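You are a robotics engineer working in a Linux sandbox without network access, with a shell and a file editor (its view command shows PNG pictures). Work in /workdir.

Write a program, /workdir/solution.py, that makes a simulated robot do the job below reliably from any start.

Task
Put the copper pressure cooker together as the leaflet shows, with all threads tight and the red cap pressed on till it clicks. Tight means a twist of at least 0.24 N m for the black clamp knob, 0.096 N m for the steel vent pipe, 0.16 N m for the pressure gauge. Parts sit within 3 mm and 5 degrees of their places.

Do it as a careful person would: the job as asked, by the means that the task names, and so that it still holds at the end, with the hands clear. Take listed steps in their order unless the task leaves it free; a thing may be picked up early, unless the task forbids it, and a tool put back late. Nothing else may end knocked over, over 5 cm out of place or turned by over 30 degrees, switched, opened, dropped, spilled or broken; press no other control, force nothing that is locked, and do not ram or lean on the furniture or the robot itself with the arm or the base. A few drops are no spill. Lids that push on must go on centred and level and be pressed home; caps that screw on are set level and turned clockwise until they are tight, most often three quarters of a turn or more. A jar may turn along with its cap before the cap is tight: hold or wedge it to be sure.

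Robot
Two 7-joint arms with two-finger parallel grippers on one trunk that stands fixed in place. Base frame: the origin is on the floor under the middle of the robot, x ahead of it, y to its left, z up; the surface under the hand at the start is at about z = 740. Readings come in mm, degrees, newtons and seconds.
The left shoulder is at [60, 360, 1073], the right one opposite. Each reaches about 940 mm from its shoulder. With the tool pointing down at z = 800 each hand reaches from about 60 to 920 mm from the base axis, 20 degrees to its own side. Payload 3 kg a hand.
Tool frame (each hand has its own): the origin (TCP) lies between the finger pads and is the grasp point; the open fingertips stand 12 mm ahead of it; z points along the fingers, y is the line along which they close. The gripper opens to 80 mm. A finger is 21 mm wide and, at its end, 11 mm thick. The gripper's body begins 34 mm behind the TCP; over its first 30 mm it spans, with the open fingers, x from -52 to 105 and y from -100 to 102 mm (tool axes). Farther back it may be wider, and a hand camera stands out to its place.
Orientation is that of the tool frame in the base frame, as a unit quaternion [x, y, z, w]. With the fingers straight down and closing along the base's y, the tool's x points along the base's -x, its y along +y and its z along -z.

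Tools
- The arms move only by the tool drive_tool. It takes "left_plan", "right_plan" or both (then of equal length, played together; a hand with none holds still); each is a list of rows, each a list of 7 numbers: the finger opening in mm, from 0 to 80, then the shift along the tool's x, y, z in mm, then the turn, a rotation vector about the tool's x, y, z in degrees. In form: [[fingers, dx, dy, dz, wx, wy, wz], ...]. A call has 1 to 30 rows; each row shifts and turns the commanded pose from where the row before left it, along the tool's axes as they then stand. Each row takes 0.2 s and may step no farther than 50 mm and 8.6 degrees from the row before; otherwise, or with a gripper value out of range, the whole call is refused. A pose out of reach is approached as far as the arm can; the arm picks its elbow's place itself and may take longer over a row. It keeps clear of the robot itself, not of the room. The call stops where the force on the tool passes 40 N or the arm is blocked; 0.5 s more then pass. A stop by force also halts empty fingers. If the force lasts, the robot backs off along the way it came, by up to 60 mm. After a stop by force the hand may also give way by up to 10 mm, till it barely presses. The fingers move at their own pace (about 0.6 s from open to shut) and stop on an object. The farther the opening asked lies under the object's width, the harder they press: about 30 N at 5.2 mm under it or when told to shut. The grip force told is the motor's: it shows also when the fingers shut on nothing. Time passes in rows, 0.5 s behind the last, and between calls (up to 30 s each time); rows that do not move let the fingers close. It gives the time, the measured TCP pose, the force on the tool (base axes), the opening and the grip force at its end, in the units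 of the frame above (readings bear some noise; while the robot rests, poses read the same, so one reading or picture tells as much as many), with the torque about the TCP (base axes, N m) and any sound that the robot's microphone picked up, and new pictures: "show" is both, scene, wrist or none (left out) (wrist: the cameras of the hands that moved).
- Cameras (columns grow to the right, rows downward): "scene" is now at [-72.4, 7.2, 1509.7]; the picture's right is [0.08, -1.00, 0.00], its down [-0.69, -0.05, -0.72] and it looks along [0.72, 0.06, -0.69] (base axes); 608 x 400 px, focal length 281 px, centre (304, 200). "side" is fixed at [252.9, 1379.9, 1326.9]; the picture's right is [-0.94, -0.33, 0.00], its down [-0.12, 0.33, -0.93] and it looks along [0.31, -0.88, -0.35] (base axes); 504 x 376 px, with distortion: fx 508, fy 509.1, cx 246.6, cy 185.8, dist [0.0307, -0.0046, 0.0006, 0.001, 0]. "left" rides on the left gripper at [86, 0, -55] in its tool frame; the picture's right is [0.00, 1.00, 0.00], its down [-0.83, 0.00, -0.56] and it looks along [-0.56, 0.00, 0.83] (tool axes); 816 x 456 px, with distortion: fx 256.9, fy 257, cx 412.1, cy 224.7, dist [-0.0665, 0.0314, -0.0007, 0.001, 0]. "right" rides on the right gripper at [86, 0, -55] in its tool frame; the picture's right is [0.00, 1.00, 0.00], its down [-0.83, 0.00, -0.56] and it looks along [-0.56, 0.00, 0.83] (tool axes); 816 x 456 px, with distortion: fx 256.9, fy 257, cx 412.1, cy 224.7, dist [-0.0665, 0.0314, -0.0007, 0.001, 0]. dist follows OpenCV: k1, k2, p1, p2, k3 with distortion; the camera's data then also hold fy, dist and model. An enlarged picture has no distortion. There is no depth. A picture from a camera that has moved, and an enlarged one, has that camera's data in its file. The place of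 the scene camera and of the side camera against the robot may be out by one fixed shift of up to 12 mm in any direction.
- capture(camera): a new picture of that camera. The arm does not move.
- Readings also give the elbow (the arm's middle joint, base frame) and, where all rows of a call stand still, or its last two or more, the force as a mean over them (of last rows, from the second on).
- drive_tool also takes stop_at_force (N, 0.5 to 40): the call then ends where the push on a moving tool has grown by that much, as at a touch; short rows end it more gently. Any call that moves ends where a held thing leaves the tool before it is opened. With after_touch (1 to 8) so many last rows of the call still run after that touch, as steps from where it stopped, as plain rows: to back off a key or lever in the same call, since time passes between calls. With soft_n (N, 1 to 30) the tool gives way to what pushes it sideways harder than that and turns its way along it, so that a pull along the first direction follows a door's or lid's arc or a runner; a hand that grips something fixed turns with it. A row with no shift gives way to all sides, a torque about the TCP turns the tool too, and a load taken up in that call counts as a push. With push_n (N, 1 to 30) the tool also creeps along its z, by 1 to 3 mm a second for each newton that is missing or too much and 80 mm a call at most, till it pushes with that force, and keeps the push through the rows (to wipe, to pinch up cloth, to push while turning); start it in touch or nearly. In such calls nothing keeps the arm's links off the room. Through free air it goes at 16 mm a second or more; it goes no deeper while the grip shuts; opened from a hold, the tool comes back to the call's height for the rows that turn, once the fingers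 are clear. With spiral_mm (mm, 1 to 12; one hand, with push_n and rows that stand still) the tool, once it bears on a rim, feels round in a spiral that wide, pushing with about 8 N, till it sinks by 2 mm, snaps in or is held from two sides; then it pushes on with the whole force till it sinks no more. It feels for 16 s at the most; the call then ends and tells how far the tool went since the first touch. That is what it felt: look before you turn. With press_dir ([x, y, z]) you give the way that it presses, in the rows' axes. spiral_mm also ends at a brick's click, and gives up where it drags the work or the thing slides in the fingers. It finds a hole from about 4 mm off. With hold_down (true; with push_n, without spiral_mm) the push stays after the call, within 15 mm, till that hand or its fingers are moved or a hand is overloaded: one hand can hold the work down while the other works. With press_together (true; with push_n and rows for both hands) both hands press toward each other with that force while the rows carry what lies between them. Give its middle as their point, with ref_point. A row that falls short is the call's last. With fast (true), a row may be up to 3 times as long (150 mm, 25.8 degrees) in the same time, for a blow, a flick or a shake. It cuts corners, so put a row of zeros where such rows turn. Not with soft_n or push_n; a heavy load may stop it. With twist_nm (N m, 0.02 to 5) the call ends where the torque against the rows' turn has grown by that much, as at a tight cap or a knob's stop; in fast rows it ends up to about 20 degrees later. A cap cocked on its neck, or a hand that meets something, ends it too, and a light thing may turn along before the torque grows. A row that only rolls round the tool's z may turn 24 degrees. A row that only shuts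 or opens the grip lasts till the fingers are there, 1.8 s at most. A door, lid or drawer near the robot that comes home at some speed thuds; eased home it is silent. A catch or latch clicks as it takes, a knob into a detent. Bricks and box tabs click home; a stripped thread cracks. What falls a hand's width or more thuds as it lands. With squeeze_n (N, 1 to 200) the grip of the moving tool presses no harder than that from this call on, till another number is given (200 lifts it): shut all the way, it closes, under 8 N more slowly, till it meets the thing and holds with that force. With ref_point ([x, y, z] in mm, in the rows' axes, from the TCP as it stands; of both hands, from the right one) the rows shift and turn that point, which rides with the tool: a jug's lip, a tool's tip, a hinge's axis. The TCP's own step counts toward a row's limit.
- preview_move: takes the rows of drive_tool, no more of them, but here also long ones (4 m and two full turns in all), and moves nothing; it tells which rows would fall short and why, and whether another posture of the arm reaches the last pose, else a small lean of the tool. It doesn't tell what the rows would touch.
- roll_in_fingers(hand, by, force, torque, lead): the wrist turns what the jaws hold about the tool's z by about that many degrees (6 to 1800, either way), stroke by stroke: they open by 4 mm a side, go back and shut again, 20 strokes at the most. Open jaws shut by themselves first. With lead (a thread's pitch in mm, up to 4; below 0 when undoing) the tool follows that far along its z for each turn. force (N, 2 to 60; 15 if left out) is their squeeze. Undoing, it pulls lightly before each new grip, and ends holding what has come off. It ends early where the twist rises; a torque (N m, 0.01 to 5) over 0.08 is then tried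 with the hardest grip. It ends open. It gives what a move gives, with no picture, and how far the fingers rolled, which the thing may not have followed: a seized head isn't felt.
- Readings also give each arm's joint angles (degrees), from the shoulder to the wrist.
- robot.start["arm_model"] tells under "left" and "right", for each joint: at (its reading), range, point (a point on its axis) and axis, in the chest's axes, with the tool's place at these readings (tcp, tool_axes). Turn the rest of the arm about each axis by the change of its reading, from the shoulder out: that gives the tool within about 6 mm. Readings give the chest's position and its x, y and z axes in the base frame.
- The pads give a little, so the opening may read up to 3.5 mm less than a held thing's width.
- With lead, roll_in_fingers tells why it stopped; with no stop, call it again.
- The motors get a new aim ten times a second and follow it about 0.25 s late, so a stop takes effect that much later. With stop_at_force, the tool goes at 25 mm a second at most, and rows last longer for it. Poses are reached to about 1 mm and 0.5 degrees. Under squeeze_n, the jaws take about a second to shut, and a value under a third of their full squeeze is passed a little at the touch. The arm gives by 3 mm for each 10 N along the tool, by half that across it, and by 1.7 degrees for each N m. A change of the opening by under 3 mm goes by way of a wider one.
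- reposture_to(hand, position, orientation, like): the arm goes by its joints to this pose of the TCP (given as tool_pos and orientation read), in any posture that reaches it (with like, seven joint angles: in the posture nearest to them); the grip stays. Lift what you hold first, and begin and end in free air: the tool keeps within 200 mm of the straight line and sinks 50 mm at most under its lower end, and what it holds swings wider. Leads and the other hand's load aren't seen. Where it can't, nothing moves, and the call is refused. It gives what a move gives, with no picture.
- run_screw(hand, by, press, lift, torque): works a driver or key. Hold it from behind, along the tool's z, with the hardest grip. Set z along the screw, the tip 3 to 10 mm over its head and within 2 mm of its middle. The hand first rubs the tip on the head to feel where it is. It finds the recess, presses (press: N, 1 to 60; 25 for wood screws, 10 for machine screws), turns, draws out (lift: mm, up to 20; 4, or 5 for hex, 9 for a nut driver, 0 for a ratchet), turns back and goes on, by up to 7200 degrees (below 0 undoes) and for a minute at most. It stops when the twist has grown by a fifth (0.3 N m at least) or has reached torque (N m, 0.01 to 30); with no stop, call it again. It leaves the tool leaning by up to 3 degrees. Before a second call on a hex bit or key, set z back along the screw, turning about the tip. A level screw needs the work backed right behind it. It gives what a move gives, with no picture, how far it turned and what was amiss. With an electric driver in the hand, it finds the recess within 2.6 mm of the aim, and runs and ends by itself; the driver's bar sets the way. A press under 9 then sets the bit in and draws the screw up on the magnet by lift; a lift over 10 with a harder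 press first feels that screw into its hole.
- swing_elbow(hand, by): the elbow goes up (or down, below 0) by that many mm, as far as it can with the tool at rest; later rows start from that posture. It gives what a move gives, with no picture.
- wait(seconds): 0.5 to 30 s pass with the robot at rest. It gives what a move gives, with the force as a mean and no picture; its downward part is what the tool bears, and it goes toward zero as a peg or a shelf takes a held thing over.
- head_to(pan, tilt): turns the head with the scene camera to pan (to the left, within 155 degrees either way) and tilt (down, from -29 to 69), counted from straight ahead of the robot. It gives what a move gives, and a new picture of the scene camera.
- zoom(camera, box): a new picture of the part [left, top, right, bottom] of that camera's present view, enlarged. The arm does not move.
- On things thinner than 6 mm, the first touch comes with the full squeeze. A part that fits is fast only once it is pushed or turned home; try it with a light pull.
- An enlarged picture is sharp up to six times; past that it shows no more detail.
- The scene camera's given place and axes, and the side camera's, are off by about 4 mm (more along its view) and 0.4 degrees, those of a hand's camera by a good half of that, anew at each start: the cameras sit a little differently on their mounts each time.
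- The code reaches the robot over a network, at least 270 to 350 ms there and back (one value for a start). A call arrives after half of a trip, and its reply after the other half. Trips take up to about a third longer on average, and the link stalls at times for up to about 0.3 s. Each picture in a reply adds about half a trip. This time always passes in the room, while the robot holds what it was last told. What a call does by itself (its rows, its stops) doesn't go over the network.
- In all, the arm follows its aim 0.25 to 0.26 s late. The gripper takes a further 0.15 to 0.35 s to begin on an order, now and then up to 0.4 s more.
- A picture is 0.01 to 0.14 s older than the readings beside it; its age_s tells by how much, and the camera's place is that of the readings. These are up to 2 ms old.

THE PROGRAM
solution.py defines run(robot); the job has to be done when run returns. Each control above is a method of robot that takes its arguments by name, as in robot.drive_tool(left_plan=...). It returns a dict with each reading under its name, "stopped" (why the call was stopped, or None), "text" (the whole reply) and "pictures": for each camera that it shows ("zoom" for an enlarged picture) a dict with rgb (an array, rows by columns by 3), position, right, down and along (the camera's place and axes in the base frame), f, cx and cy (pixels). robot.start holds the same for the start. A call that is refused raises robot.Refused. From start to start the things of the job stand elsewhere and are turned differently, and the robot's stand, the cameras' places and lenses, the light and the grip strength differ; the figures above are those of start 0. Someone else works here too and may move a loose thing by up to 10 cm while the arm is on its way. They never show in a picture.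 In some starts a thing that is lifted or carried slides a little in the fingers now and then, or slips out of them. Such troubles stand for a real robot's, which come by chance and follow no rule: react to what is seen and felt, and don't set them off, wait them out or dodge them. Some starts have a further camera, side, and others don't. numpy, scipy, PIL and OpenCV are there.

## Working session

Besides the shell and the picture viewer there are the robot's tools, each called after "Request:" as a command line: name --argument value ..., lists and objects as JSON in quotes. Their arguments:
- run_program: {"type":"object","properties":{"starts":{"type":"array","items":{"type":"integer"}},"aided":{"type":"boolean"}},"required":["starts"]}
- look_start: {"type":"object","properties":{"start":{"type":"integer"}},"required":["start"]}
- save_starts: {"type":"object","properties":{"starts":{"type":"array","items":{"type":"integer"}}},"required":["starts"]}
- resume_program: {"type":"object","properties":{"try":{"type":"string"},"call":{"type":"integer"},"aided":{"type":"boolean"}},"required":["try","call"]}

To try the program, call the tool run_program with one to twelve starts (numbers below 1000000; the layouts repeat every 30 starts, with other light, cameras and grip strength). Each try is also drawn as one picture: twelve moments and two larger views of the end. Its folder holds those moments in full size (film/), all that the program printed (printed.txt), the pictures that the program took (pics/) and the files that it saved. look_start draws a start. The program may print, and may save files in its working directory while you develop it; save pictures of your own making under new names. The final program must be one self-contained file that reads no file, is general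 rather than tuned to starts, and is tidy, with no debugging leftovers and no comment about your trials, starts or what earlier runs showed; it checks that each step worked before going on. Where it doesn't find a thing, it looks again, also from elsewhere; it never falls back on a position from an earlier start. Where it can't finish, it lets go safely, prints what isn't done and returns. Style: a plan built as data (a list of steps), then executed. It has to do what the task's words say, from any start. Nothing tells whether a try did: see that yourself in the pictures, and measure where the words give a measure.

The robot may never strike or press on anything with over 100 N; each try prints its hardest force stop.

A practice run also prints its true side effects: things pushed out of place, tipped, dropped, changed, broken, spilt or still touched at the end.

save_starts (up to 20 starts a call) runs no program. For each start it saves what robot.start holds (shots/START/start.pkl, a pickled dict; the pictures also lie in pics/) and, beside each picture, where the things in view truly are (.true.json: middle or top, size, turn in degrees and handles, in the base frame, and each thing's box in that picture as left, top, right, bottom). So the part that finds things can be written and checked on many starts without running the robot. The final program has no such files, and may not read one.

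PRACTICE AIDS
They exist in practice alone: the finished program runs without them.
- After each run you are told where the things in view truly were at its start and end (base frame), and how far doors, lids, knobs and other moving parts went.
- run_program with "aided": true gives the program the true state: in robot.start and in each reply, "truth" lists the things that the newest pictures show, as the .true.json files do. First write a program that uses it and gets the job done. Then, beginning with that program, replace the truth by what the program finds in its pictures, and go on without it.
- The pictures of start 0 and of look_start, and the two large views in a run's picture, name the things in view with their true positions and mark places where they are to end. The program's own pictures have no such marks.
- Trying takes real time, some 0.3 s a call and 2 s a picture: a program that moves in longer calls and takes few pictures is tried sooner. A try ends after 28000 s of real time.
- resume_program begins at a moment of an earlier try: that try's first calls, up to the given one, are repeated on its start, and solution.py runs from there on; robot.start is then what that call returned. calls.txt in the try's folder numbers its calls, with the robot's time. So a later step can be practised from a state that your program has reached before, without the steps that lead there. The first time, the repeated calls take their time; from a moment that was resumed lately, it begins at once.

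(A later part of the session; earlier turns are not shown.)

```bash
cd /workdir && cat src/k_fitter.py src/l_plan.py
```

```text
# ---------------------------------------------------------------------------------------------
# Handling the parts
# ---------------------------------------------------------------------------------------------

TOLERANCE, TILT_TOLERANCE = 2.8, 4.5
GENTLE, CAREFUL = 4.0, 8.0
FIRST_TURN, TRIAL_STEP = 119, 4
STIRS = (1.0, 1.8, 2.6, 1.5)


class Fitter:
    """The steps of the job. Each raises Trouble if it did not work, and can then be begun again."""

    def __init__(self, cell):
        self.cell, self.scout, self.planner = cell, Scout(cell), Planner(cell)
        self.origin, self.grip, self.faults = None, None, []

    def approach(self, part, move, hand):
        """Brings the hand down to a pose at a part, following the part as it is seen; gives the pose reached."""
        cell, arm, self.grip = self.cell, move.arm, move.grip
        cell.use(arm)
        cell.travel(arm, raised(hand, 110))
        views = []
        for height in (45, 12):
            views.append(self.scout.look_at(part))
            hand = self.renew(part, views) @ hand
            arm.opening = move.grip.opening
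            if arm.move(raised(hand, height), 5, stop_at_force=CAREFUL)["stopped"]:
                raise Trouble(f"the hand met something over the {part.name}")
        arm.settle(raised(hand, 12))
        if not arm.lower(12, 2, CAREFUL):
            arm.settle(hand)
        elif place_of(arm.pose)[2] > hand[2, 3] + 3:
            raise Trouble(f"the fingers met something beside the {part.name}")
        return hand

    def renew(self, part, views, may_tilt=True):
        """Takes a part's pose from new views and gives the motion from the old one."""
        try:
            pose = self.scout.track(part, views, may_tilt)
        except Trouble:
            if part.small and not part.base:
                part.lose()
            raise
        motion = part.motion(part.pose, pose)
        self.cell.relocate(part, pose)
        return motion

    def renew_base(self, base, part, views):
        """Takes the pose of the thing that a part goes on from new views."""
        landmark = self.cell.landmark(base)
        self.renew(base if landmark is part else landmark, views, may_tilt=False)
        if landmark not in (base, part):
            base.pose = fit(base.shape, base.pose, views, SNUG, 2, self.cell.scenery([base]))[0]

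    def shut(self, part, squeeze):
        arm = self.cell.arm
        arm.set_fingers(SHUT, squeeze_n=squeeze)
        if not max(self.grip.width - 6, 0.8) < arm.width < self.grip.width + 2.5:
            raise Trouble(f"the fingers shut to {arm.width:.0f} mm on the {part.name}")

    def take(self, part, move):
        cell, arm = self.cell, move.arm
        self.approach(part, move, move.stances[0].hand)
        self.shut(part, FULL_SQUEEZE)
        cell.load, cell.hold, self.origin = part, inverse(arm.pose) @ part.pose, part.pose
        if arm.move(raised(arm.aim, 30), 5, stop_at_force=15)["stopped"]:
            raise Trouble(f"the {part.name} does not come up")
        self.scout.check_hold()

    def let_go(self):
        """Opens the fingers a little and draws them up."""
        cell, arm = self.cell, self.cell.arm
        if cell.load:
            cell.load.pose, cell.load = arm.pose @ cell.hold, None
        arm.set_fingers(max(arm.width + 2 * GRIP_GAP * (arm.opening == SHUT), arm.opening))
        arm.follow(arm.within_reach(arm.line(raised(arm.aim, 60), 10)))

    def put_down(self, move):
        """Sets the load down on the table, at the end of a move."""
        cell, arm, part = self.cell, self.cell.arm, self.cell.load
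        pose, stance = move.stations[1].pose, move.stances[1]

        def hand(height):
            return part.motion(stance.hand @ cell.hold, raised(pose, stance.drop + height)) @ stance.hand

        cell.travel(arm, hand(25))
        self.scout.check_hold()
        arm.move(hand(12), 5, stop_at_force=CAREFUL)
        arm.lower(12 if stance.drop else 18, 1.5, GENTLE)
        self.let_go()
        if part.small:
            place = part.middle * [1, 1, 0] + Z * TABLE
            part.lose()
            self.scout.identify(place, [part])
            if part.pose is None:
                raise Trouble(f"the {part.name} is not where it was put down")

    def fetch(self, part, targets):
        """Takes a part up with a grip in which it can go to one of the targets, and gives that move."""
        for other in self.planner.in_the_way(part):
            self.put_down(self.fetch(other, self.planner.stopovers(other, 0)))
        for _ in range(4):
            move = self.planner.first_move(part, targets)
            self.take(part, move)
            if move.stations[1] in targets:
                return move
            self.put_down(move)
        raise Trouble(f"the {part.name} can't be brought into a grip that suits")

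    def set_on(self, part, seat, stance):
        """Lowers the load onto its seat, lined up with the base as the camera sees both."""
        cell, arm, base = self.cell, self.cell.arm, self.cell.parts[seat.base]
        rest = (seat.rest or seat.place[2]) + stance.drop
        play = np.clip((seat.entry - rest) / 2, 1.8, 3.0)

        def hand(height):
            return part.motion(stance.hand @ cell.hold, seat.pose(base, height)) @ stance.hand

        def excess():
            return (inverse(base.pose) @ arm.pose @ cell.hold)[2, 3] - rest

        def sink():
            touched = arm.lower(excess() + 6 * (not stance.drop), np.clip(excess() / 25, 1, 2), GENTLE)
            if touched and seat.rest and not seat.thread:
                arm.hold_still(10, push_n=10, press_dir=arm.down)
            return touched

        for _ in range(2):
            cell.travel(arm, hand(seat.entry + 50))
            views = []
            for height in (18, 4):
                if not seat.blind:
                    margin = (-part.radius - 12, part.radius + 12)
                    views += [self.scout.look(carry(seat.pose(base, seat.entry), lattice(margin, margin, (-15, 3)))), self.scout.look()]
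                    self.renew_base(base, part, views)
                self.scout.check_hold()
                if arm.move(hand(seat.entry + height), 5, stop_at_force=CAREFUL)["stopped"]:
                    raise Trouble(f"the {part.name} met something over its place")
            arm.settle(hand(seat.entry + 4), 0.4)
            if not sink():
                if not stance.drop:
                    raise Trouble(f"the {part.name} finds nothing to rest on")
                return arm.settle(hand(rest), 0.4)
            if seat.thread:
                arm.wind(min(stance.stroke, FIRST_TURN), place_of(arm.pose @ cell.hold), push_n=5, press_dir=arm.down)
            for radius in STIRS:
                if excess() >= play:
                    arm.stir(radius, 0.7, place_of(arm.pose @ cell.hold))
                    sink()
            if excess() < play or arm.move(raised(arm.aim, seat.entry + 45 - rest - excess()), 3, stop_at_force=CAREFUL)["stopped"]:
                return
        raise Trouble(f"the {part.name} does not go down onto its seat")

    def fault(self, part, height=None):
        """Tells how a part is off its seat, if it is. One that is not yet home may stand as high as that, and a little aslant."""
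        base, home = self.cell.parts[part.seat.base], part.seat.place[2]
        level = np.clip((inverse(base.pose) @ part.pose)[2, 3], home, height or home)
        motion = part.motion(part.pose, part.seat.pose(base, level))
        miss, angle = carry(motion, part.middle) - part.middle, np.linalg.norm(turn_of(motion))
        centred_by_post = part.small and flat_distance(miss, 0) < 4.5
        distance = abs(miss[2]) if centred_by_post else np.linalg.norm(miss)
        if distance > TOLERANCE or angle > (2 * TILT_TOLERANCE if height else TILT_TOLERANCE):
            return f"the {part.name} is {distance:.1f} mm and {angle:.1f} degrees off its place"

    def inspect(self, part, height=None):
        """Checks from two sides that a part sits at its seat."""
        views = self.scout.look_round(part, also_wide=True)
        self.renew_base(part.base, part, views)
        try:
            part.pose = self.scout.track(part, views)
        except Trouble:
            part.lose()
            raise
        if self.fault(part, height):
            raise Misplaced(self.fault(part, height))

    def mount(self, part, seat):
        """Puts a part on its seat, unless it is there already."""
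        cell, base, part.seat = self.cell, self.cell.parts[seat.base], seat
        if not part.base:
            twins = [other for other in cell.standing_parts() if other.shape is part.shape and not other.base]
            nearest = min(twins, key=lambda twin: flat_distance(twin.middle, place_of(seat.pose(base))))
            part.pose, nearest.pose = nearest.pose, part.pose
        if not part.base and self.fault(part, seat.rest):
            if seat.blind:
                self.renew_base(base, part, self.scout.look_round(base, also_wide=True))
            target = Station(cell, part, seat.pose(base, seat.rest), seat.drop, 3.0 if seat.thread else 0.0)
            stance = self.fetch(part, [target]).stances[1]
            self.set_on(part, seat, stance)
            self.let_go()
            part.pose = part.motion(part.pose, seat.pose(base, seat.rest)) @ part.pose
            part.turned = min(stance.stroke, FIRST_TURN)
        part.base = base
        try:
            self.inspect(part, seat.rest)
        except Misplaced as fault:
            if self.planner.cheapest(part.grips, [Station(cell, part, part.pose)]).arm:
                part.base = None
                raise
            self.faults.append(f"{fault}, where the fingers can't get at it")

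    def screw(self, part, short_by=0):
        """Turns a part down its thread till it is tight, or only till it is so many degrees short of its seat.

        It is run down in so light a grip that the fingers slip before the thread comes to harm. Then the
        torque is tried in a grip that slips a little above the goal, and in a harder one if that slips too soon.
        """
        thread, seat = part.seat.thread, part.seat
        goal = 1.2 * thread.torque + 0.035
        light, firm = max(0.7 * goal / thread.friction, 8), 1.15 * goal / thread.friction
        move = self.planner.visit(part, part.grips, seat.pose(part.base), stroke_cost=16)
        arm, stance = move.arm, move.stances[0]
        start = self.approach(part, move, part.motion(move.stations[0].pose, levelled(part.pose)) @ stance.hand)
        start = inverse(part.pose) @ start

        def height():
            return part.pose[2, 3] - seat.pose(part.base)[2, 3]

        def go_back(angle):
            arm.set_fingers(move.grip.opening)
            arm.wind(-angle, place_of(part.pose))
            arm.settle(part.pose @ start, 0.9)

        def run_down(total):
            for angle in np.diff(steps_up_to(total, total / (stance.stroke - 1)), prepend=0):
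                lead = np.clip(height(), 0, thread.pitch * angle / 360)
                self.shut(part, light)
                arm.follow([raised(arm.aim, -max(lead, 0.5))])
                arm.wind(angle, place_of(part.pose))
                part.turned, part.pose = part.turned + angle, raised(part.pose, -lead)
                go_back(angle)

        part.turned = min(part.turned, thread.turn - 360 * (height() - 1.8) / thread.pitch)
        if part.turned < thread.turn - short_by:
            run_down(thread.turn - short_by - part.turned + 20)
        if short_by:
            self.let_go()
            return self.inspect(part, seat.place[2] + thread.pitch * short_by / 360)
        for _ in range(8):
            self.shut(part, firm)
            turned, torque = self.try_torque(part, goal)
            if torque >= goal:
                self.let_go()
                return self.inspect(part)
            go_back(turned)
            if torque < 0.5 * goal:
                run_down(200)
            else:
                firm *= 1.18
        raise Trouble(f"the {part.name} does not get tight")

    def try_torque(self, part, goal):
        """Turns in small steps till the torque reaches the goal or stays low.

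        Gives the turn, and the highest mean of two readings in a row.
        """
        arm, torques, highest = self.cell.arm, [], 0.0
        while len(torques) < SHORTEST_STROKE // TRIAL_STEP and highest < goal and (len(torques) < 5 or highest > 0.3 * goal):
            arm.follow([turn(-Z * TRIAL_STEP, place_of(part.pose)) @ arm.aim])
            torques.append(arm.torque_about(place_of(part.pose)))
            highest = max(highest, sum(torques[-2:]) / 2)
        return TRIAL_STEP * len(torques), highest

    def press(self, part, forces):
        """Presses a part home with the shut fingers, harder each time, till it has clicked."""
        move = self.planner.visit(part, fingertips_over(Z * (part.shape.box[1, 2] + 4)), part.pose)
        arm = move.arm
        hand = self.approach(part, move, move.stances[0].hand)
        for force in forces:
            arm.lower(14, 1, GENTLE)
            arm.hold_still(10, push_n=force, press_dir=arm.down)
            arm.move(hand, 3)
            if [sound for sound in self.cell.link.sounds if sound in ("snap", "pop")][-1:] == ["snap"]:
                self.let_go()
                part.pose = part.motion(part.pose, part.seat.pose(part.base)) @ part.pose
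                return self.inspect(part)
        raise Trouble(f"the {part.name} has not clicked")

    def recover(self):
        """Frees the hand after some trouble, putting its load back where it came from. The last grip falls out of favour."""
        cell, arm, part = self.cell, self.cell.arm, self.cell.load
        if not arm:
            return
        if self.grip:
            self.grip.cost += 1.5
        if part and arm.width > 1.5:
            hand = self.origin @ inverse(cell.hold)
            arm.follow(arm.within_reach(arm.line(raised(arm.aim, 30), 5)), stop_at_force=15)
            cell.travel(arm, raised(hand, 40))
            arm.lower(50, 2, GENTLE)
        self.let_go()
        if part:
            part.lose()


# ---------------------------------------------------------------------------------------------
# The job
# ---------------------------------------------------------------------------------------------

ATTEMPTS = 6
KNOB_THREAD = Thread(pitch=1.25, turn=2200, torque=0.24, friction=0.016)
PIPE_THREAD = Thread(pitch=1.0, turn=1080, torque=0.096, friction=0.008)
GAUGE_THREAD = Thread(pitch=1.5, turn=1080, torque=0.16, friction=0.0175)

PLAN = [
    ("mount", "trivet", Seat("pot", (0, 0, 4.7), entry=93.75, drop=58)),
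    ("mount", "insert", Seat("pot", (0, 0, 21.3), entry=93.75, drop=8)),
    ("mount", "ring", Seat("pot", (0, 0, 89.8), entry=93.75, drop=4)),
    ("mount", "lid", Seat("pot", (0, 0, 94), entry=113, blind=True)),
    ("mount", "first knob", Seat("pot", (*STUDS[0], 104.7), entry=120, rest=113.4, thread=KNOB_THREAD)),
    ("screw", "first knob", 350),
    ("mount", "second knob", Seat("pot", (*STUDS[1], 104.7), entry=120, rest=113.4, thread=KNOB_THREAD)),
    ("screw", "second knob", 200),
    ("screw", "first knob"),
    ("screw", "second knob"),
    ("screw", "first knob"),
    ("mount", "vent pipe", Seat("lid", (*PIPE_POST, 19.9), entry=27.9, rest=23, thread=PIPE_THREAD)),
    ("screw", "vent pipe"),
    ("mount", "cap", Seat("lid", (*CAP_POST, 20.4), entry=27.3, rest=22)),
    ("press", "cap", (17, 21, 25)),
    ("mount", "gauge", Seat("lid", (*GAUGE_POST, 19.9), entry=28.7, rest=24.6, thread=GAUGE_THREAD)),
    ("screw", "gauge"),
    ("mount", "weight", Seat("lid", (*PIPE_POST, 37.4), entry=51.3)),
]


def run(robot):
    cell = Cell(robot)
    fitter, steps = Fitter(cell), list(PLAN)
    failures = 0
    while steps and failures < ATTEMPTS:
        action, name, *settings = steps[0]
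        try:
            if failures:
                fitter.recover()
            if failures or not fitter.scout.surveys:
                fitter.scout.survey()
            part = cell.parts[name]
            if action != "mount" and not part.base:
                fitter.mount(part, part.seat)
            getattr(fitter, action)(part, *settings)
            steps, failures = steps[1:], 0
        except Trouble as trouble:
            failures += 1
            print(f"{action} {name}: {trouble}.")
    if steps or fitter.faults:
        print("Not done:", "; ".join(fitter.faults + [f"{action} {name}" for action, name, *_ in steps]))
    if steps:
        with contextlib.suppress(Trouble):
            fitter.recover()
    for arm in sorted(cell.arms, key=lambda arm: arm is not cell.arm):
        with contextlib.suppress(Trouble):
            cell.park(arm)
```

```bash
cd /workdir && cat src/a_geometry.py src/d_arm.py
```

```text
"""Assembles the pressure cooker as its leaflet shows.

Every part has a small solid model that is fitted to the edges in the hand cameras' pictures, on the
table, in the fingers and at its place. Grasps are searched for reach and clearance. The job is the
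list PLAN at the end of the file; each step is checked before the next one begins.

Units are mm, degrees, N and N m. A pose is a 4 x 4 matrix, in the base frame unless named otherwise.
"""
import contextlib
import functools
import itertools
import re
from dataclasses import dataclass

import cv2
import numpy as np
from scipy import ndimage
from scipy.spatial import cKDTree
from scipy.spatial.transform import Rotation


class Trouble(Exception):
    """Something did not go as planned."""


class Misplaced(Trouble):
    """A part is seen near its seat, but not on it."""


# ---------------------------------------------------------------------------------------------
# Poses
# ---------------------------------------------------------------------------------------------

X, Y, Z = np.eye(3)


def unit(v):
    v = np.asarray(v, float)
    return v / np.maximum(np.linalg.norm(v, axis=-1, keepdims=True), 1e-9)


def frame(rotation=np.eye(3), position=(0, 0, 0)):
    pose = np.eye(4)
    pose[:3, :3], pose[:3, 3] = rotation, position
    return pose


def shift(*offset):
    return frame(position=np.ravel(offset))


def turn(vector, about=(0, 0, 0)):
    """The turn by a rotation vector about a point."""
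    rotation = Rotation.from_rotvec(np.asarray(vector, float), degrees=True).as_matrix()
    return frame(rotation, about - rotation @ np.asarray(about, float))


def turn_of(pose):
    return Rotation.from_matrix(pose[..., :3, :3]).as_rotvec(degrees=True)


def inverse(pose):
    return np.linalg.inv(pose)


def place_of(pose):
    return pose[..., :3, 3].copy()


def axis_of(pose):
    return pose[..., :3, 2].copy()


def carry(pose, points):
    """Points moved by a pose, or by each of a stack of poses."""
    points = np.asarray(points, float)
    moved = points.reshape(-1, 3) @ np.swapaxes(pose[..., :3, :3], -1, -2) + pose[..., None, :3, 3]
    return moved.reshape(pose.shape[:-2] + points.shape)


def angle_between(a, b):
    return np.degrees(np.arccos(np.clip(np.sum(unit(a) * unit(b), axis=-1), -1, 1)))


def swing(a, b, about=(0, 0, 0)):
    """The least turn that takes direction a to direction b."""
    normal = np.cross(a, b)
    if np.linalg.norm(normal) < 1e-6:
        normal = np.cross(a, X if abs(unit(a)[0]) < 0.9 else Y)
    return turn(unit(normal) * angle_between(a, b), about)


def wrap(angle, period=360.0):
    return (angle + period / 2) % period - period / 2


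def heading(v):
    return np.degrees(np.arctan2(v[..., 1], v[..., 0]))


def toward(angle):
    angle = np.radians(angle)
    return np.stack([np.cos(angle), np.sin(angle), np.zeros_like(angle)], axis=-1)


def flat_distance(a, b):
    return np.linalg.norm((np.asarray(a) - b)[..., :2], axis=-1)


def steps_up_to(end, count):
    """At least so many even steps from zero to the end, zero left out."""
    count = max(int(np.ceil(count - 1e-6)), 1)
    return end * np.arange(1, count + 1) / count


def standing(position, yaw=0.0):
    return shift(position) @ turn(Z * yaw)


def raised(pose, height):
    return shift(0, 0, height) @ pose


def tilt_of(pose):
    return angle_between(axis_of(pose), Z)


def levelled(pose):
    return swing(axis_of(pose), Z, place_of(pose)) @ pose


FINGERS_DOWN = turn(Y * 180)


def hand_pose(position, yaw=0.0, lean=0.0):
    """Fingers down, the camera behind them as seen along yaw; lean tips the fingers away from it."""
    return standing(position, yaw) @ turn(-Y * lean) @ FINGERS_DOWN


# ---------------------------------------------------------------------------------------------
# Arms
# ---------------------------------------------------------------------------------------------

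OPEN, SHUT = 80.0, 0.0
ROWS_PER_CALL = 30
GIVE = 0.3
FULL_SQUEEZE = 200
ARM_LENGTH, STRAIGHT_ELBOW, LEAST_SLACK = 719.0, 27.0, 3.0


class Kinematics:
    """The joint model of one arm, for many poses at a time."""

    def __init__(self, model, chest):
        self.rest = np.array(model["at"], float)
        self.axes = unit(model["axis"]) @ chest[:3, :3].T
        self.points = carry(chest, model["point"])
        self.screws = np.array([np.block([[np.cross(np.eye(3), axis), np.cross(point, axis)[:, None]], [np.zeros(4)]])
                                for axis, point in zip(self.axes, self.points)])
        self.tool = chest @ frame(np.array(model["tool_axes"]).T, model["tcp"])
        self.limits = np.array(model["range"], float)
        self.shoulder = self.points[0]
        self.sense = np.sign(self.axes[0][2])
        self.reserve = 0.0

    def forward(self, joints):
        """Tool poses, and the axes and places of the joints."""
        change = np.radians(joints - self.rest)[..., None, None]
        poses = np.eye(4) + np.sin(change) * self.screws + (1 - np.cos(change)) * (self.screws @ self.screws)
        for joint in range(1, 7):
            poses[:, joint] = poses[:, joint - 1] @ poses[:, joint]
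        axes, points = (np.einsum("njab,jb->nja", poses[..., :3, :3], vectors) for vectors in (self.axes, self.points))
        return poses[:, -1] @ self.tool, axes, points + place_of(poses)

    def solve(self, poses):
        """Elbow-up joint angles for these poses, and the slack of each: degrees to a joint's limit or mm to full stretch."""
        poses = np.reshape(poses, (-1, 4, 4))
        out = heading(place_of(poses) - 200 * axis_of(poses) - self.shoulder)
        joints = np.tile([0.0, 35, 0, 95, 0, 50, 0], (len(poses), 1))
        joints[:, 0] = self.sense * out
        middle = self.limits[6].mean()
        joints[:, 6] = middle + wrap(self.sense * (out - self.twist(poses)) - middle)
        for _ in range(25):
            now, axes, points = self.forward(joints)
            miss = np.concatenate([(place_of(poses) - place_of(now)) / 200,
                                   np.radians(turn_of(poses @ inverse(now))),
                                   -0.02 * np.radians(joints[:, 2:3])], axis=1)
            jacobian = np.zeros((len(poses), 7, 7))
            jacobian[:, :3] = np.cross(axes, place_of(now)[:, None] - points).transpose(0, 2, 1) / 200
            jacobian[:, 3:6] = axes.transpose(0, 2, 1)
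            jacobian[:, 6, 2] = 0.02
            normal = jacobian.transpose(0, 2, 1) @ jacobian + 2e-3 * np.eye(7)
            step = np.degrees(np.linalg.solve(normal, jacobian.transpose(0, 2, 1) @ miss[..., None])[..., 0])
            joints += step * np.minimum(1, 20 / np.abs(step).max(axis=1, keepdims=True).clip(1e-9))
            joints[:, 3] = np.maximum(joints[:, 3], 30)
            if np.abs(step).max() < 0.05:
                break
        joints[:, 6] = middle + wrap(joints[:, 6] - middle)
        slack = np.minimum(joints - self.limits[:, 0], self.limits[:, 1] - joints)
        slack[:, 3] = np.minimum(slack[:, 3], ARM_LENGTH * (1 - np.cos(np.radians(joints[:, 3] - STRAIGHT_ELBOW) / 2)) - self.reserve)
        slack[:, 2], slack[:, 4], slack[:, 6] = 55 - np.abs(joints[:, 2]), 90 - np.abs(joints[:, 4]), slack[:, 6] - 15
        reached = np.abs(miss[:, :6]).max(axis=1) < 0.005
        return joints, np.where(reached, slack.min(axis=1), -90.0)

    @staticmethod
    def twist(poses):
        """The yaw of a hand once its lean is taken out."""
        quaternion = Rotation.from_matrix((poses @ FINGERS_DOWN)[..., :3, :3]).as_quat()
        return wrap(2 * np.degrees(np.arctan2(quaternion[..., 2], quaternion[..., 3])))


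class Link:
    """The robot's controls, with its newest readings and the sounds heard so far."""

    def __init__(self, robot):
        self.robot, self.readings, self.sounds = robot, dict(robot.start), []

    def call(self, control, **arguments):
        try:
            reply = getattr(self.robot, control)(**arguments)
        except self.robot.Refused as refusal:
            raise Trouble(f"{control} was refused: {refusal}") from None
        self.readings.update({key: value for key, value in reply.items() if key != "pictures"})
        self.sounds += [word for line in reply["text"].splitlines() if line.startswith("heard") for word in re.findall("[a-z]+", line)[1:]]
        return reply


class Arm:
    """One arm with its gripper."""

    def __init__(self, link, name):
        self.link, self.name = link, name
        start = link.readings
        chest = frame(np.array(start["chest axes"]).T, start["chest position"])
        self.kinematics = Kinematics(start["arm_model"][name], chest)
        self.side = np.sign(self.kinematics.shoulder[1])
        self.opening = OPEN
        self.aim = self.pose

    def reading(self, what):
        return np.array(self.link.readings[f"{self.name}_{what}"], float)

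    @property
    def pose(self):
        return frame(Rotation.from_quat(self.reading("orientation")).as_matrix(), self.reading("tool_pos"))

    @property
    def width(self):
        return float(self.reading("grip_width"))

    @property
    def force(self):
        return self.reading("ft_force")

    @property
    def down(self):
        """Straight down, in the tool's axes."""
        return [float(v) for v in -self.aim[2, :3]]

    def torque_about(self, point):
        """The torque against a clockwise turn about the upright through a point."""
        return (self.reading("wrist_torque") + np.cross(place_of(self.pose) - point, self.force) / 1000)[2]

    def slack(self, poses):
        return self.kinematics.solve(poses)[1]

    def within_reach(self, poses):
        """The poses, with those that are too far out drawn in toward the shoulder."""
        poses = np.array(poses)
        inward = unit((self.kinematics.shoulder - place_of(poses)) * [1, 1, 0])
        short = flat_distance(place_of(poses), self.kinematics.shoulder) > 600
        for _ in range(30):
            if short.any():
                short[short] = self.slack(poses[short]) < LEAST_SLACK
                poses[short, :3, 3] += 6 * inward[short]
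        return list(poses)

    def command(self, control, **arguments):
        """A control that moves the arm by itself."""
        reply = self.link.call(control, hand=self.name, **arguments)
        self.aim = self.pose
        return reply

    def follow(self, way, **options):
        """Drives along a way of poses and finger openings, one row each, and gives the last reply."""
        for first in range(0, len(way), ROWS_PER_CALL):
            rows = []
            for item in way[first:first + ROWS_PER_CALL]:
                pose, self.opening = (self.aim, item) if np.isscalar(item) else (item, self.opening)
                step = inverse(self.aim) @ pose
                rows.append([round(float(v), 4) for v in (self.opening, *place_of(step), *turn_of(step))])
                self.aim = pose
            reply = self.link.call("drive_tool", **{f"{self.name}_plan": rows}, **options)
            gap, spin = place_of(self.pose) - place_of(self.aim), turn_of(self.pose @ inverse(self.aim))
            if reply["stopped"] or "push_n" in options or np.linalg.norm(gap) > 5 or np.linalg.norm(spin) > 2:
                self.aim = shift(-GIVE * (self.force @ axis_of(self.pose)) * axis_of(self.pose)) @ self.pose
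            elif np.linalg.norm(self.force) < 2.5:
                self.aim = shift(gap / 3) @ turn(spin / 3, place_of(self.aim)) @ self.aim
            if "out of reach" in reply["text"]:
                self.aim, self.kinematics.reserve = self.pose, min(self.kinematics.reserve + 3, 9)
                raise Trouble(f"the {self.name} hand fell short of its aim")
            if reply["stopped"]:
                break
        return reply

    def line(self, target, step=35.0, start=None):
        """Poses along the straight way to the target."""
        start = self.aim if start is None else start
        way, spin = place_of(target) - place_of(start), turn_of(target @ inverse(start))
        return [shift(way * t) @ turn(spin * t, place_of(start)) @ start
                for t in steps_up_to(1, max(np.linalg.norm(way) / step, np.linalg.norm(spin) / 8))]

    def arc(self, start, target, step=40.0):
        """Poses along a straight way on which the hand turns round the side that its last joint allows."""
        kinematics = self.kinematics
        ends = np.array([start, target])
        joints, _ = kinematics.solve(ends)
        twists = kinematics.twist(ends)
        expected = kinematics.sense * (np.diff(joints[:, 0]) - np.diff(joints[:, 6]))[0]
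        spin = expected + wrap(twists[1] - twists[0] - expected)
        leans = [turn_of(swing(-Z, axis_of(end))) for end in ends]
        way = place_of(target) - place_of(start)
        angle = np.hypot(spin, np.linalg.norm(leans[1] - leans[0])) + 0.2 * np.linalg.norm(leans[1] - leans[0])
        return [shift(place_of(start) + way * t) @ turn(leans[0] * (1 - t) + leans[1] * t)
                @ turn(Z * (twists[0] + spin * t)) @ FINGERS_DOWN for t in steps_up_to(1, max(np.linalg.norm(way) / step, angle / 7.5))]

    def move(self, target, step=35.0, **options):
        return self.follow(self.line(target, step) + [target], **options)

    def hold_still(self, rows=2, **options):
        return self.follow([self.aim] * rows, **options)

    def settle(self, target, within=0.6):
        """Nudges the aim till the hand reads as being at the target, or bears on something."""
        for _ in range(5):
            way, spin = place_of(target) - place_of(self.pose), turn_of(target @ inverse(self.pose))
            way, spin = way * (np.abs(way) > within), spin * (np.abs(spin) > 0.7 * within)
            if not way.any() and not spin.any() or max(np.hypot(*self.force[:2]), self.force[2]) > 3:
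                break
            aim = shift(way) @ turn(spin, place_of(self.aim)) @ self.aim
            if self.follow(self.line(aim, 4) + [aim], stop_at_force=8)["stopped"]:
                break

    def set_fingers(self, opening, **options):
        return self.follow([min(opening, OPEN), self.aim], **options)

    def wind(self, angle, about, **options):
        """Turns the hand clockwise about the upright through a point."""
        if tilt_of(self.aim) > 178 and flat_distance(place_of(self.pose), about) < 1.5:
            way = [self.aim @ turn(Z * done) for done in steps_up_to(angle, abs(angle) / 23.9)]
        else:
            way = [turn(-Z * done, about) @ self.aim for done in steps_up_to(angle, abs(angle) / 8)]
        if self.follow(way + way[-1:], **options)["stopped"]:
            raise Trouble(f"the {self.name} hand was stopped in a turn")

    def stir(self, radius, twist, about):
        """Bears down lightly while circling and twisting to and fro about a point, to find the way past a rim."""
        way = [shift(radius * toward(angle)) @ turn(Z * twist * np.sin(np.radians(2.5 * angle)), about) @ self.aim
               for angle in np.arange(0.0, 720, 40)]
        self.follow(way + [self.aim], push_n=3, press_dir=self.down)

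    def lower(self, depth, step=1.0, force=4.0):
        """Goes straight down and tells whether it touched something on the way."""
        return bool(self.move(raised(self.aim, -depth), step, stop_at_force=force)["stopped"])
```

```bash
cd /workdir && cat src/f_parts.py src/g_cell.py
```

```text
# ---------------------------------------------------------------------------------------------
# The parts. Each has its origin in the middle of its foot; the pot's handles and the lid's ears lie along x.
# ---------------------------------------------------------------------------------------------

STUDS = [(-110.0, 0.0), (110.0, 0.0)]
PIPE_POST, CAP_POST, GAUGE_POST = (-43.45, -30.45), (43.45, -30.45), (0.0, 53.0)
TURN_STEP = 15
GRIP_GAP = 4.5
SMALL_LEANS = (0, 8, -8, 16, -16, 25, -25, 35, -35, 45, -45)
ALL_LEANS = (*SMALL_LEANS, *range(55, 170, 10), *range(-55, -170, -10), 180)


def hexagon(radius, at):
    return toward(np.arange(30.0, 390, 60))[:, :2] * radius + at


def post(radius, bottom, top, at):
    return Lathe([(0, bottom), (radius, bottom), (radius, top - 1), (radius - 1, top), (0, top)], at=at)


def lobes():
    angles = np.arange(0.0, 360, 10)
    return toward(angles)[:, :2] * (16.6 - 1.28 * np.cos(np.radians(6 * angles)))[:, None]


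POT = Shape(
    Lathe([(0, 0), (76, 0), (77.7, 1), (77.7, 86), (90.5, 86), (90.5, 93.75), (87.4, 93.75), (87.4, 89.7),
           (76.25, 89.7), (76.25, 6.1), (74, 4), (0, 4)], creases=(5, 6, 7, 8, 9)),
    *[block((0.71 * x, 1.14 * x), (-23.3, 23.3), (73.4, 83.9), creases=False) for x, _ in STUDS],
    *[post(3.97, 83, 120, at) for at in STUDS])
TRIVET = Shape(block((-66.9, 66.9), (-1.5, 1.5), (0, 15.6)), block((-1.5, 1.5), (-66.9, 66.9), (0, 15.5)))
INSERT = Shape(Lathe([(0, 0), (70.9, 0), (71.7, 36), (70.1, 36), (69.3, 4.8), (3.95, 3), (3.95, 49), (9.85, 49),
                      (9.85, 61.3), (0, 61.3)], creases=(3, 4, 8)))
RING = Shape(Lathe([(76.4, 0), (85.5, 0), (85.5, 9.8), (76.4, 9.8)], creases=(2, 3)))
LID = Shape(
    Lathe([(0, 0), (74, 0), (74, 6.9), (89.1, 6.9), (89.1, 10.7), (76.9, 10.7), (71.4, 17), (50, 18), (0, 18)], (4, 5)),
    Lathe([(0, 17), (13.8, 17), (13.8, 20.8), (6.75, 20.8), (6.75, 34.2), (12.7, 34.2), (15.7, 36.6), (15.7, 45.3),
           (13.3, 48.8), (0, 48.8)]),
    *[Lathe([(4.9, 7), (14.65, 7), (14.65, 10.6), (4.9, 10.6)], (2, 3), at) for at in STUDS],
    Prism(hexagon(7.8, PIPE_POST), 16, 19.35), post(2.55, 17, 27.9, PIPE_POST),
    Prism(hexagon(8.9, GAUGE_POST), 16, 19.45), post(4.7, 17, 28.7, GAUGE_POST),
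    cylinder(10.9, 16, 19.5, CAP_POST, creases=(2,)), post(5.95, 17, 27.3, CAP_POST),
    unseen=[block((0.78 * x, 0.93 * x), (-12, 12), (6.6, 11.1)) for x, _ in STUDS])
KNOB = Shape(Prism(lobes(), 9.5, 17, creases=False), Prism(0.88 * lobes(), 7.8, 18.4),
             Lathe([(4.2, 0), (9.6, 0), (9.6, 10.5), (9.8, 11.5), (9.8, 18.55), (4.2, 18.55)], creases=(0, 1, 4, 5)))
PIPE = Shape(Lathe([(0, 8), (2.8, 8), (2.8, 0), (9.9, 0), (9.9, 11.2), (3.55, 11.2), (3.55, 30), (2.45, 31.85), (0, 31.85)],
                   creases=(2, 3, 4, 5)))
CAP = Shape(Lathe([(0, 7), (6.2, 7), (6.2, 0), (10.3, 0), (10.3, 13.25), (6.1, 15.2), (0, 16)], creases=(2, 3, 4)))
GAUGE = Shape(Lathe([(0, 9), (5, 9), (5, 0), (9.3, 0), (9.3, 9.9), (5.7, 12.45), (5.7, 33.55), (18.95, 33.55), (18.95, 45.05),
                     (16.85, 45.9), (0, 45.9)], creases=(2, 3, 4, 5, 7, 8, 9)))
WEIGHT = Shape(Lathe([(0, 13.8), (4, 13.8), (5.3, 0), (13.2, 0), (13.2, 14.5), (13.2, 20.4), (5.7, 22.7), (5.7, 25.15),
                      (0, 25.6)], creases=(2, 3, 4, 5, 6, 7)))
BOARD = Shape(block((-155, 155), (-26, 26), (0, 7.6)), *[cylinder(2.25, 7, 13.3, (x, 0)) for x in range(-125, 150, 50)])
LEAFLET = Shape(block((0, 6), (-208, 208), (0, 4)), unseen=[block((6, 120), (-208, 208), (0, 300))])
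SMALL_THING = Shape(cylinder(24, 0, 46))

RED, BRASS, BLUE, BLACK, STEEL = (4.35, 1.8, 0.35), (4.4, 0.6, 1.7), (4.7, -0.9, -0.6), (4.1, 0.1, 0.2), (4.8, 0.1, 0.2)
TONE_SCATTER = (0.5, 0.5, 0.6)


@dataclass(eq=False)
class Grip:
    """A pose of the hand in a part's frame, the width between the pads, and how little it is liked."""
    pose: np.ndarray
    width: float
    cost: float

    @property
    def opening(self):
        return self.width + 2 * GRIP_GAP if self.width else SHUT


def grips(places, width, yaws=(0,), leans=SMALL_LEANS, shallows=(0,), cost=0.0):
    """Grips with the pads at one of the places, the first of which is the best, or held back by one of the shallows."""
    return [Grip(hand_pose(place, yaw, lean) @ shift(0, 0, -PAD_MIDDLE - shallow), width, cost + rank + min(abs(lean), 90) / 8 + shallow / 4)
            for rank, place in enumerate(places) for yaw in yaws for lean in leans for shallow in shallows]


def fingertips_over(place):
    """Poses of the shut hand with the lowest edge of its fingertips at a place."""
    return [Grip(hand_pose(place, 0, lean) @ shift(-10.5 * np.sign(lean), 0, -12), SHUT, abs(lean) / 2) for lean in SMALL_LEANS]


@dataclass(eq=False)
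class Part:
    """A thing on the table.

    It looks the same after each turn by its period. A large one is searched for by its edges at one
    level; a small one may also lie on its side, at one of the given tilts. Its marks have its tone.
    Once mounted, it has a seat on another part, its base, and may have been turned down a thread.
    While it is lost, it has no pose but a last one.
    """
    name: str
    shape: Shape
    period: float
    grips: list = ()
    level: float = None
    lying: tuple = ()
    tone: tuple = None
    marks: np.ndarray = None
    pose: np.ndarray = None
    last: np.ndarray = None
    base: "Part" = None
    seat: "Seat" = None
    turned: float = 0.0

    def __post_init__(self):
        self.points = self.shape.surface(np.clip(self.shape.size / 40, 2.5, 12))
        self.marks = self.points if self.marks is None else self.marks
        self.round = self.period < 90
        self.turns = np.array([turn(Z * angle) for angle in np.arange(0, 360, TURN_STEP if self.round else self.period)])
        self.radius = flat_distance(self.points, 0).max()

    @property
    def middle(self):
        return carry(self.pose, self.shape.middle)

    @property
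    def root(self):
        return self.base.root if self.base else self

    @property
    def small(self):
        return self.level is None

    def lose(self):
        self.last = self.last if self.pose is None else self.pose
        self.pose = self.base = None

    def resting(self, place, tilt=0.0, yaw=0.0):
        """The pose with its middle over a place and its lowest point at that height."""
        pose = turn(Z * yaw) @ turn(Y * tilt)
        foot = carry(pose, self.shape.middle * Z) * [1, 1, 0] + Z * carry(pose, self.points)[:, 2].min()
        return shift(place - foot) @ pose

    def motion(self, start, goal):
        """The least motion that takes it from one pose to another, or to one that is just as good."""
        here, there = carry(start, self.shape.middle * Z), carry(goal, self.shape.middle * Z)
        motion = shift(there - here) @ swing(axis_of(start), axis_of(goal), here)
        spin = 0.0 if self.round else wrap(heading((inverse(goal) @ motion @ start)[:3, 0]), self.period)
        return turn(-spin * axis_of(goal), there) @ motion


@dataclass
class Thread:
    """Pitch, the turn down to the seat, the least torque, and the torque that 1 N of squeeze passes on."""
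    pitch: float
    turn: float
    torque: float
    friction: float


@dataclass
class Seat:
    """The place of a part's foot in the frame of its base.

    Coming down, the foot may first meet the base at the entry height. Merely set on, it rests at the
    rest height. Where the hand can't follow it down, it is let go from no more than the drop.
    At a blind seat, the part hides its base from the camera on the way down.
    """
    base: str
    place: tuple
    entry: float
    rest: float = None
    drop: float = 0.0
    thread: Thread = None
    blind: bool = False

    def pose(self, base, height=None):
        return base.pose @ shift(*self.place[:2], self.place[2] if height is None else height)


def kit():
    """The things on the table, by name."""

    def round_grips(heights, width):
        return grips(np.outer(heights, Z), width, leans=ALL_LEANS, shallows=(0, 4.5))

    collar = toward(np.arange(0.0, 360, 20)) * 8.5 + [*CAP_POST, 19.5]
    parts = [
        Part("pot", POT, 180, level=89),
        Part("ring", RING, TURN_STEP, grips([(0, 81, 12.5)], 9, yaws=(0, 180)), level=9.8, tone=BLUE),
        Part("lid", LID, 360, grips([(0, 0, 41)], 31.4, range(0, 360, TURN_STEP)), level=12, tone=RED, marks=collar),
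        Part("insert", INSERT, TURN_STEP, grips([(0, 0, 55)], 19.7) + grips([(-3, 0, 55)], 19.7, leans=(35, 45), shallows=(4.5,))
             + grips([(0, 70.7, 31)], 4.5, yaws=(0, 180), leans=(25, 35, 40), cost=4), level=36, tone=STEEL),
        Part("trivet", TRIVET, 90, grips([(0, 0, 19.5)], 25, yaws=(45,), leans=(0,))
             + grips([(16, 0, 19.5), (-16, 0, 19.5), (-45, 0, 19.5)], 3.5, cost=2), level=15.6),
        Part("board", BOARD, 180, level=7.6),
        Part("leaflet", LEAFLET, 360, level=2),
        *[Part(name, KNOB, 60, round_grips((16, 13, 9), 35.8), lying=(90, 49), tone=BLACK) for name in ("first knob", "second knob")],
        Part("vent pipe", PIPE, TURN_STEP, round_grips((11, 6), 19.8), lying=(90, 108), tone=STEEL),
        Part("cap", CAP, TURN_STEP, round_grips((11.5, 7), 20.6), lying=(90,), tone=RED),
        Part("gauge", GAUGE, TURN_STEP, round_grips((39.5, 36.5), 37.9) + round_grips((6,), 18.6), lying=(74, 90), tone=STEEL),
        Part("weight", WEIGHT, TURN_STEP, round_grips((14, 10), 26.4), lying=(90,), tone=BRASS)]
    return {part.name: part for part in parts}


# ---------------------------------------------------------------------------------------------
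# The work place: what stands where, and ways for the hands that keep clear of it
# ---------------------------------------------------------------------------------------------

TABLE = 740.0
LEAST_ROOM, TRAVEL_ROOM = 1.2, 20.0


def strain(slack):
    """The cost of working so near the arm's limits."""
    return np.where(slack >= LEAST_SLACK, (18 - slack).clip(0) / 2.5, np.inf)


class Cell:
    """The two hands and the things on the table. One hand works at a time, and may hold a part."""

    def __init__(self, robot):
        self.link = Link(robot)
        self.arms = [Arm(self.link, name) for name in ("left", "right")]
        self.cameras = {arm: Camera(arm) for arm in self.arms}
        self.parts = kit()
        self.table_top = self.arm = self.load = self.hold = None

    def standing_parts(self, but=()):
        return [part for part in self.parts.values() if part.pose is not None and part not in (*but, self.load)]

    def scenery(self, but=()):
        """Shapes and poses of all that may hide something."""
        return [(part.shape, part.pose) for part in self.standing_parts(but)]

    def landmark(self, part):
        """What shows best where a part is: the lid, for the pot that it covers."""
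        lid = self.parts["lid"]
        return lid if lid.base is part else part

    def relocate(self, part, pose):
        """Notes a part's new pose. All that is assembled with it has slid along."""
        slide = standing(place_of(pose) * [1, 1, 0]) @ standing(-place_of(part.pose) * [1, 1, 0])
        if part.period > 90:
            slide = turn(Z * turn_of(pose @ inverse(part.pose))[2], place_of(pose)) @ slide
        for other in self.standing_parts([part]):
            if other.root is part.root:
                other.pose = slide @ other.pose
        part.pose = pose

    @contextlib.contextmanager
    def supposing(self, part, pose):
        """Lets a part count as being at another pose for a while."""
        actual, part.pose = part.pose, pose
        yield
        part.pose = actual

    def room(self, poses, points, but=(), within=8.0):
        """For each pose, how near the points that it carries come to the table or to a part."""
        poses = np.reshape(poses, (-1, 4, 4))
        if len(poses) > 60:
            return np.concatenate([self.room(poses[i:i + 60], points, but, within) for i in range(0, len(poses), 60)])
        cloud = carry(poses, points)
        least = np.minimum(cloud[..., 2].min(axis=1) - TABLE, within)
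        reach = flat_distance(cloud, place_of(poses)[:, None]).max() + within
        for part in self.standing_parts(but):
            if flat_distance(place_of(poses), part.middle).min() > reach + part.shape.size / 2:
                continue
            corners = carry(part.pose, lattice(*part.shape.box.T))
            near = cloud[..., 2] < corners[:, 2].max() + within
            near[near] = ((cloud[near] > corners.min(axis=0) - within) & (cloud[near] < corners.max(axis=0) + within)).all(-1)
            if near.any():
                np.minimum.at(least, np.nonzero(near)[0], part.shape.distance(carry(inverse(part.pose), cloud[near]), within))
        return least

    def bulk(self, arm):
        """Points of a hand and of what it holds, in the tool's frame."""
        points = [HAND_POINTS, finger_points(max(arm.width, arm.opening))]
        if self.load and arm is self.arm:
            points.append(carry(self.hold, self.load.points))
        return np.concatenate(points)

    def travel(self, arm, target):
        """Goes to the target, no lower on the way than is needed to clear all things."""
        target = arm.within_reach([target])[0]
        straight, bulk = np.array([arm.aim, *arm.arc(arm.aim, target)]), self.bulk(arm)
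        for level in straight[:, 2, 3].min() + np.arange(0, 300, 12):
            way = straight.copy()
            way[:, 2, 3] = np.maximum(way[:, 2, 3], level)
            if self.room(way, bulk, within=TRAVEL_ROOM).min() >= TRAVEL_ROOM:
                break
        rows = []
        for pose in [*arm.within_reach(way), target]:
            rows += arm.line(pose, 45 if rows and pose is not target else 25, rows[-1] if rows else None)
        if arm.follow(rows + [target])["stopped"]:
            raise Trouble(f"the {arm.name} hand was stopped on its way")

    def park(self, arm):
        home = hand_pose((430, arm.side * 520, TABLE + 280))
        if np.linalg.norm(place_of(inverse(home) @ arm.aim)) > 10:
            self.travel(arm, home)

    def use(self, arm):
        """Parks the other hand, and opens this one with its elbow up."""
        for other in self.arms:
            if other is not arm:
                self.park(other)
        self.arm, arm.opening = arm, OPEN
        if abs(arm.reading("joint angles")[2]) > 22:
            arm.command("swing_elbow", by=150)

    def pose_costs(self, arm, poses, opening):
        """How awkward each of these hand poses is to come down to; infinite where it can't be done."""
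        costs = np.where((tilt_of(poses) > 100) & (np.abs(poses[:, 2, 1]) < 0.4), 0.0, np.inf)
        points = np.concatenate([HAND_POINTS, finger_points(opening)])
        costs[(poses[:, 2] @ np.c_[points, np.ones(len(points))].T).min(axis=1) < TABLE + LEAST_ROOM] = np.inf
        fine = np.isfinite(costs)
        if fine.any():
            joints, slack = arm.kinematics.solve(np.concatenate([poses[fine], raised(poses[fine], 70)]))
            slack = slack.reshape(2, -1).min(axis=0)
            costs[fine] = strain(slack) + np.abs(joints[:len(slack), 6] - arm.kinematics.limits[6].mean()) / 200
        for height in (0, 15, 35, 60):
            fine = np.isfinite(costs)
            if fine.any():
                room = self.room(raised(poses[fine], height), points)
                costs[fine] += np.where(room >= LEAST_ROOM, (4 - room).clip(0) / 3, np.inf)
        return costs

    def viewpoints(self, part, count=2):
        """An arm, and poses of its hand from which the camera sees a part from different sides."""
        yaws, leans, heights = lattice(np.arange(-180, 180, 30), (0, 15, 35), (95, 150)).T
        points = carry(part.pose, part.points[::max(len(part.points) // 40, 1)])
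        poses = np.array([hand_pose(part.middle + Z * (height + part.shape.size / 10) - toward(yaw) * (20 + 1.5 * lean), yaw, lean)
                          for yaw, lean, height in zip(yaws, leans, heights)])
        awkwardness = leans / 15 + heights / 50
        awkwardness[self.room(poses, np.r_[HAND_POINTS, finger_points(OPEN)], within=TRAVEL_ROOM) < TRAVEL_ROOM] = np.inf
        for i in np.flatnonzero(np.isfinite(awkwardness)):
            awkwardness[i] += 10 * np.mean(~self.cameras[self.arms[0]].view_from(poses[i]).sees(points, self.scenery([part])))
        best = (np.inf, None, [])
        for arm in self.arms:
            slack = arm.slack(np.concatenate([poses, raised(poses, 50)])).reshape(2, -1).min(axis=0)
            costs = awkwardness + strain(slack) + np.abs(wrap(yaws - arm.kinematics.twist(arm.aim))) / 300
            total, chosen = 3.0 * (arm is not self.arm), []
            for _ in range(count):
                i = costs.argmin()
                total, chosen = total + costs[i], chosen + [poses[i]]
                costs = costs + (75 - np.abs(wrap(yaws - yaws[i]))).clip(0) / 10
            best = min(best, (total, arm, chosen), key=lambda option: option[0])
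        if best[1] is None:
            raise Trouble(f"no hand can get a look at the {part.name}")
        return best[1:]
```

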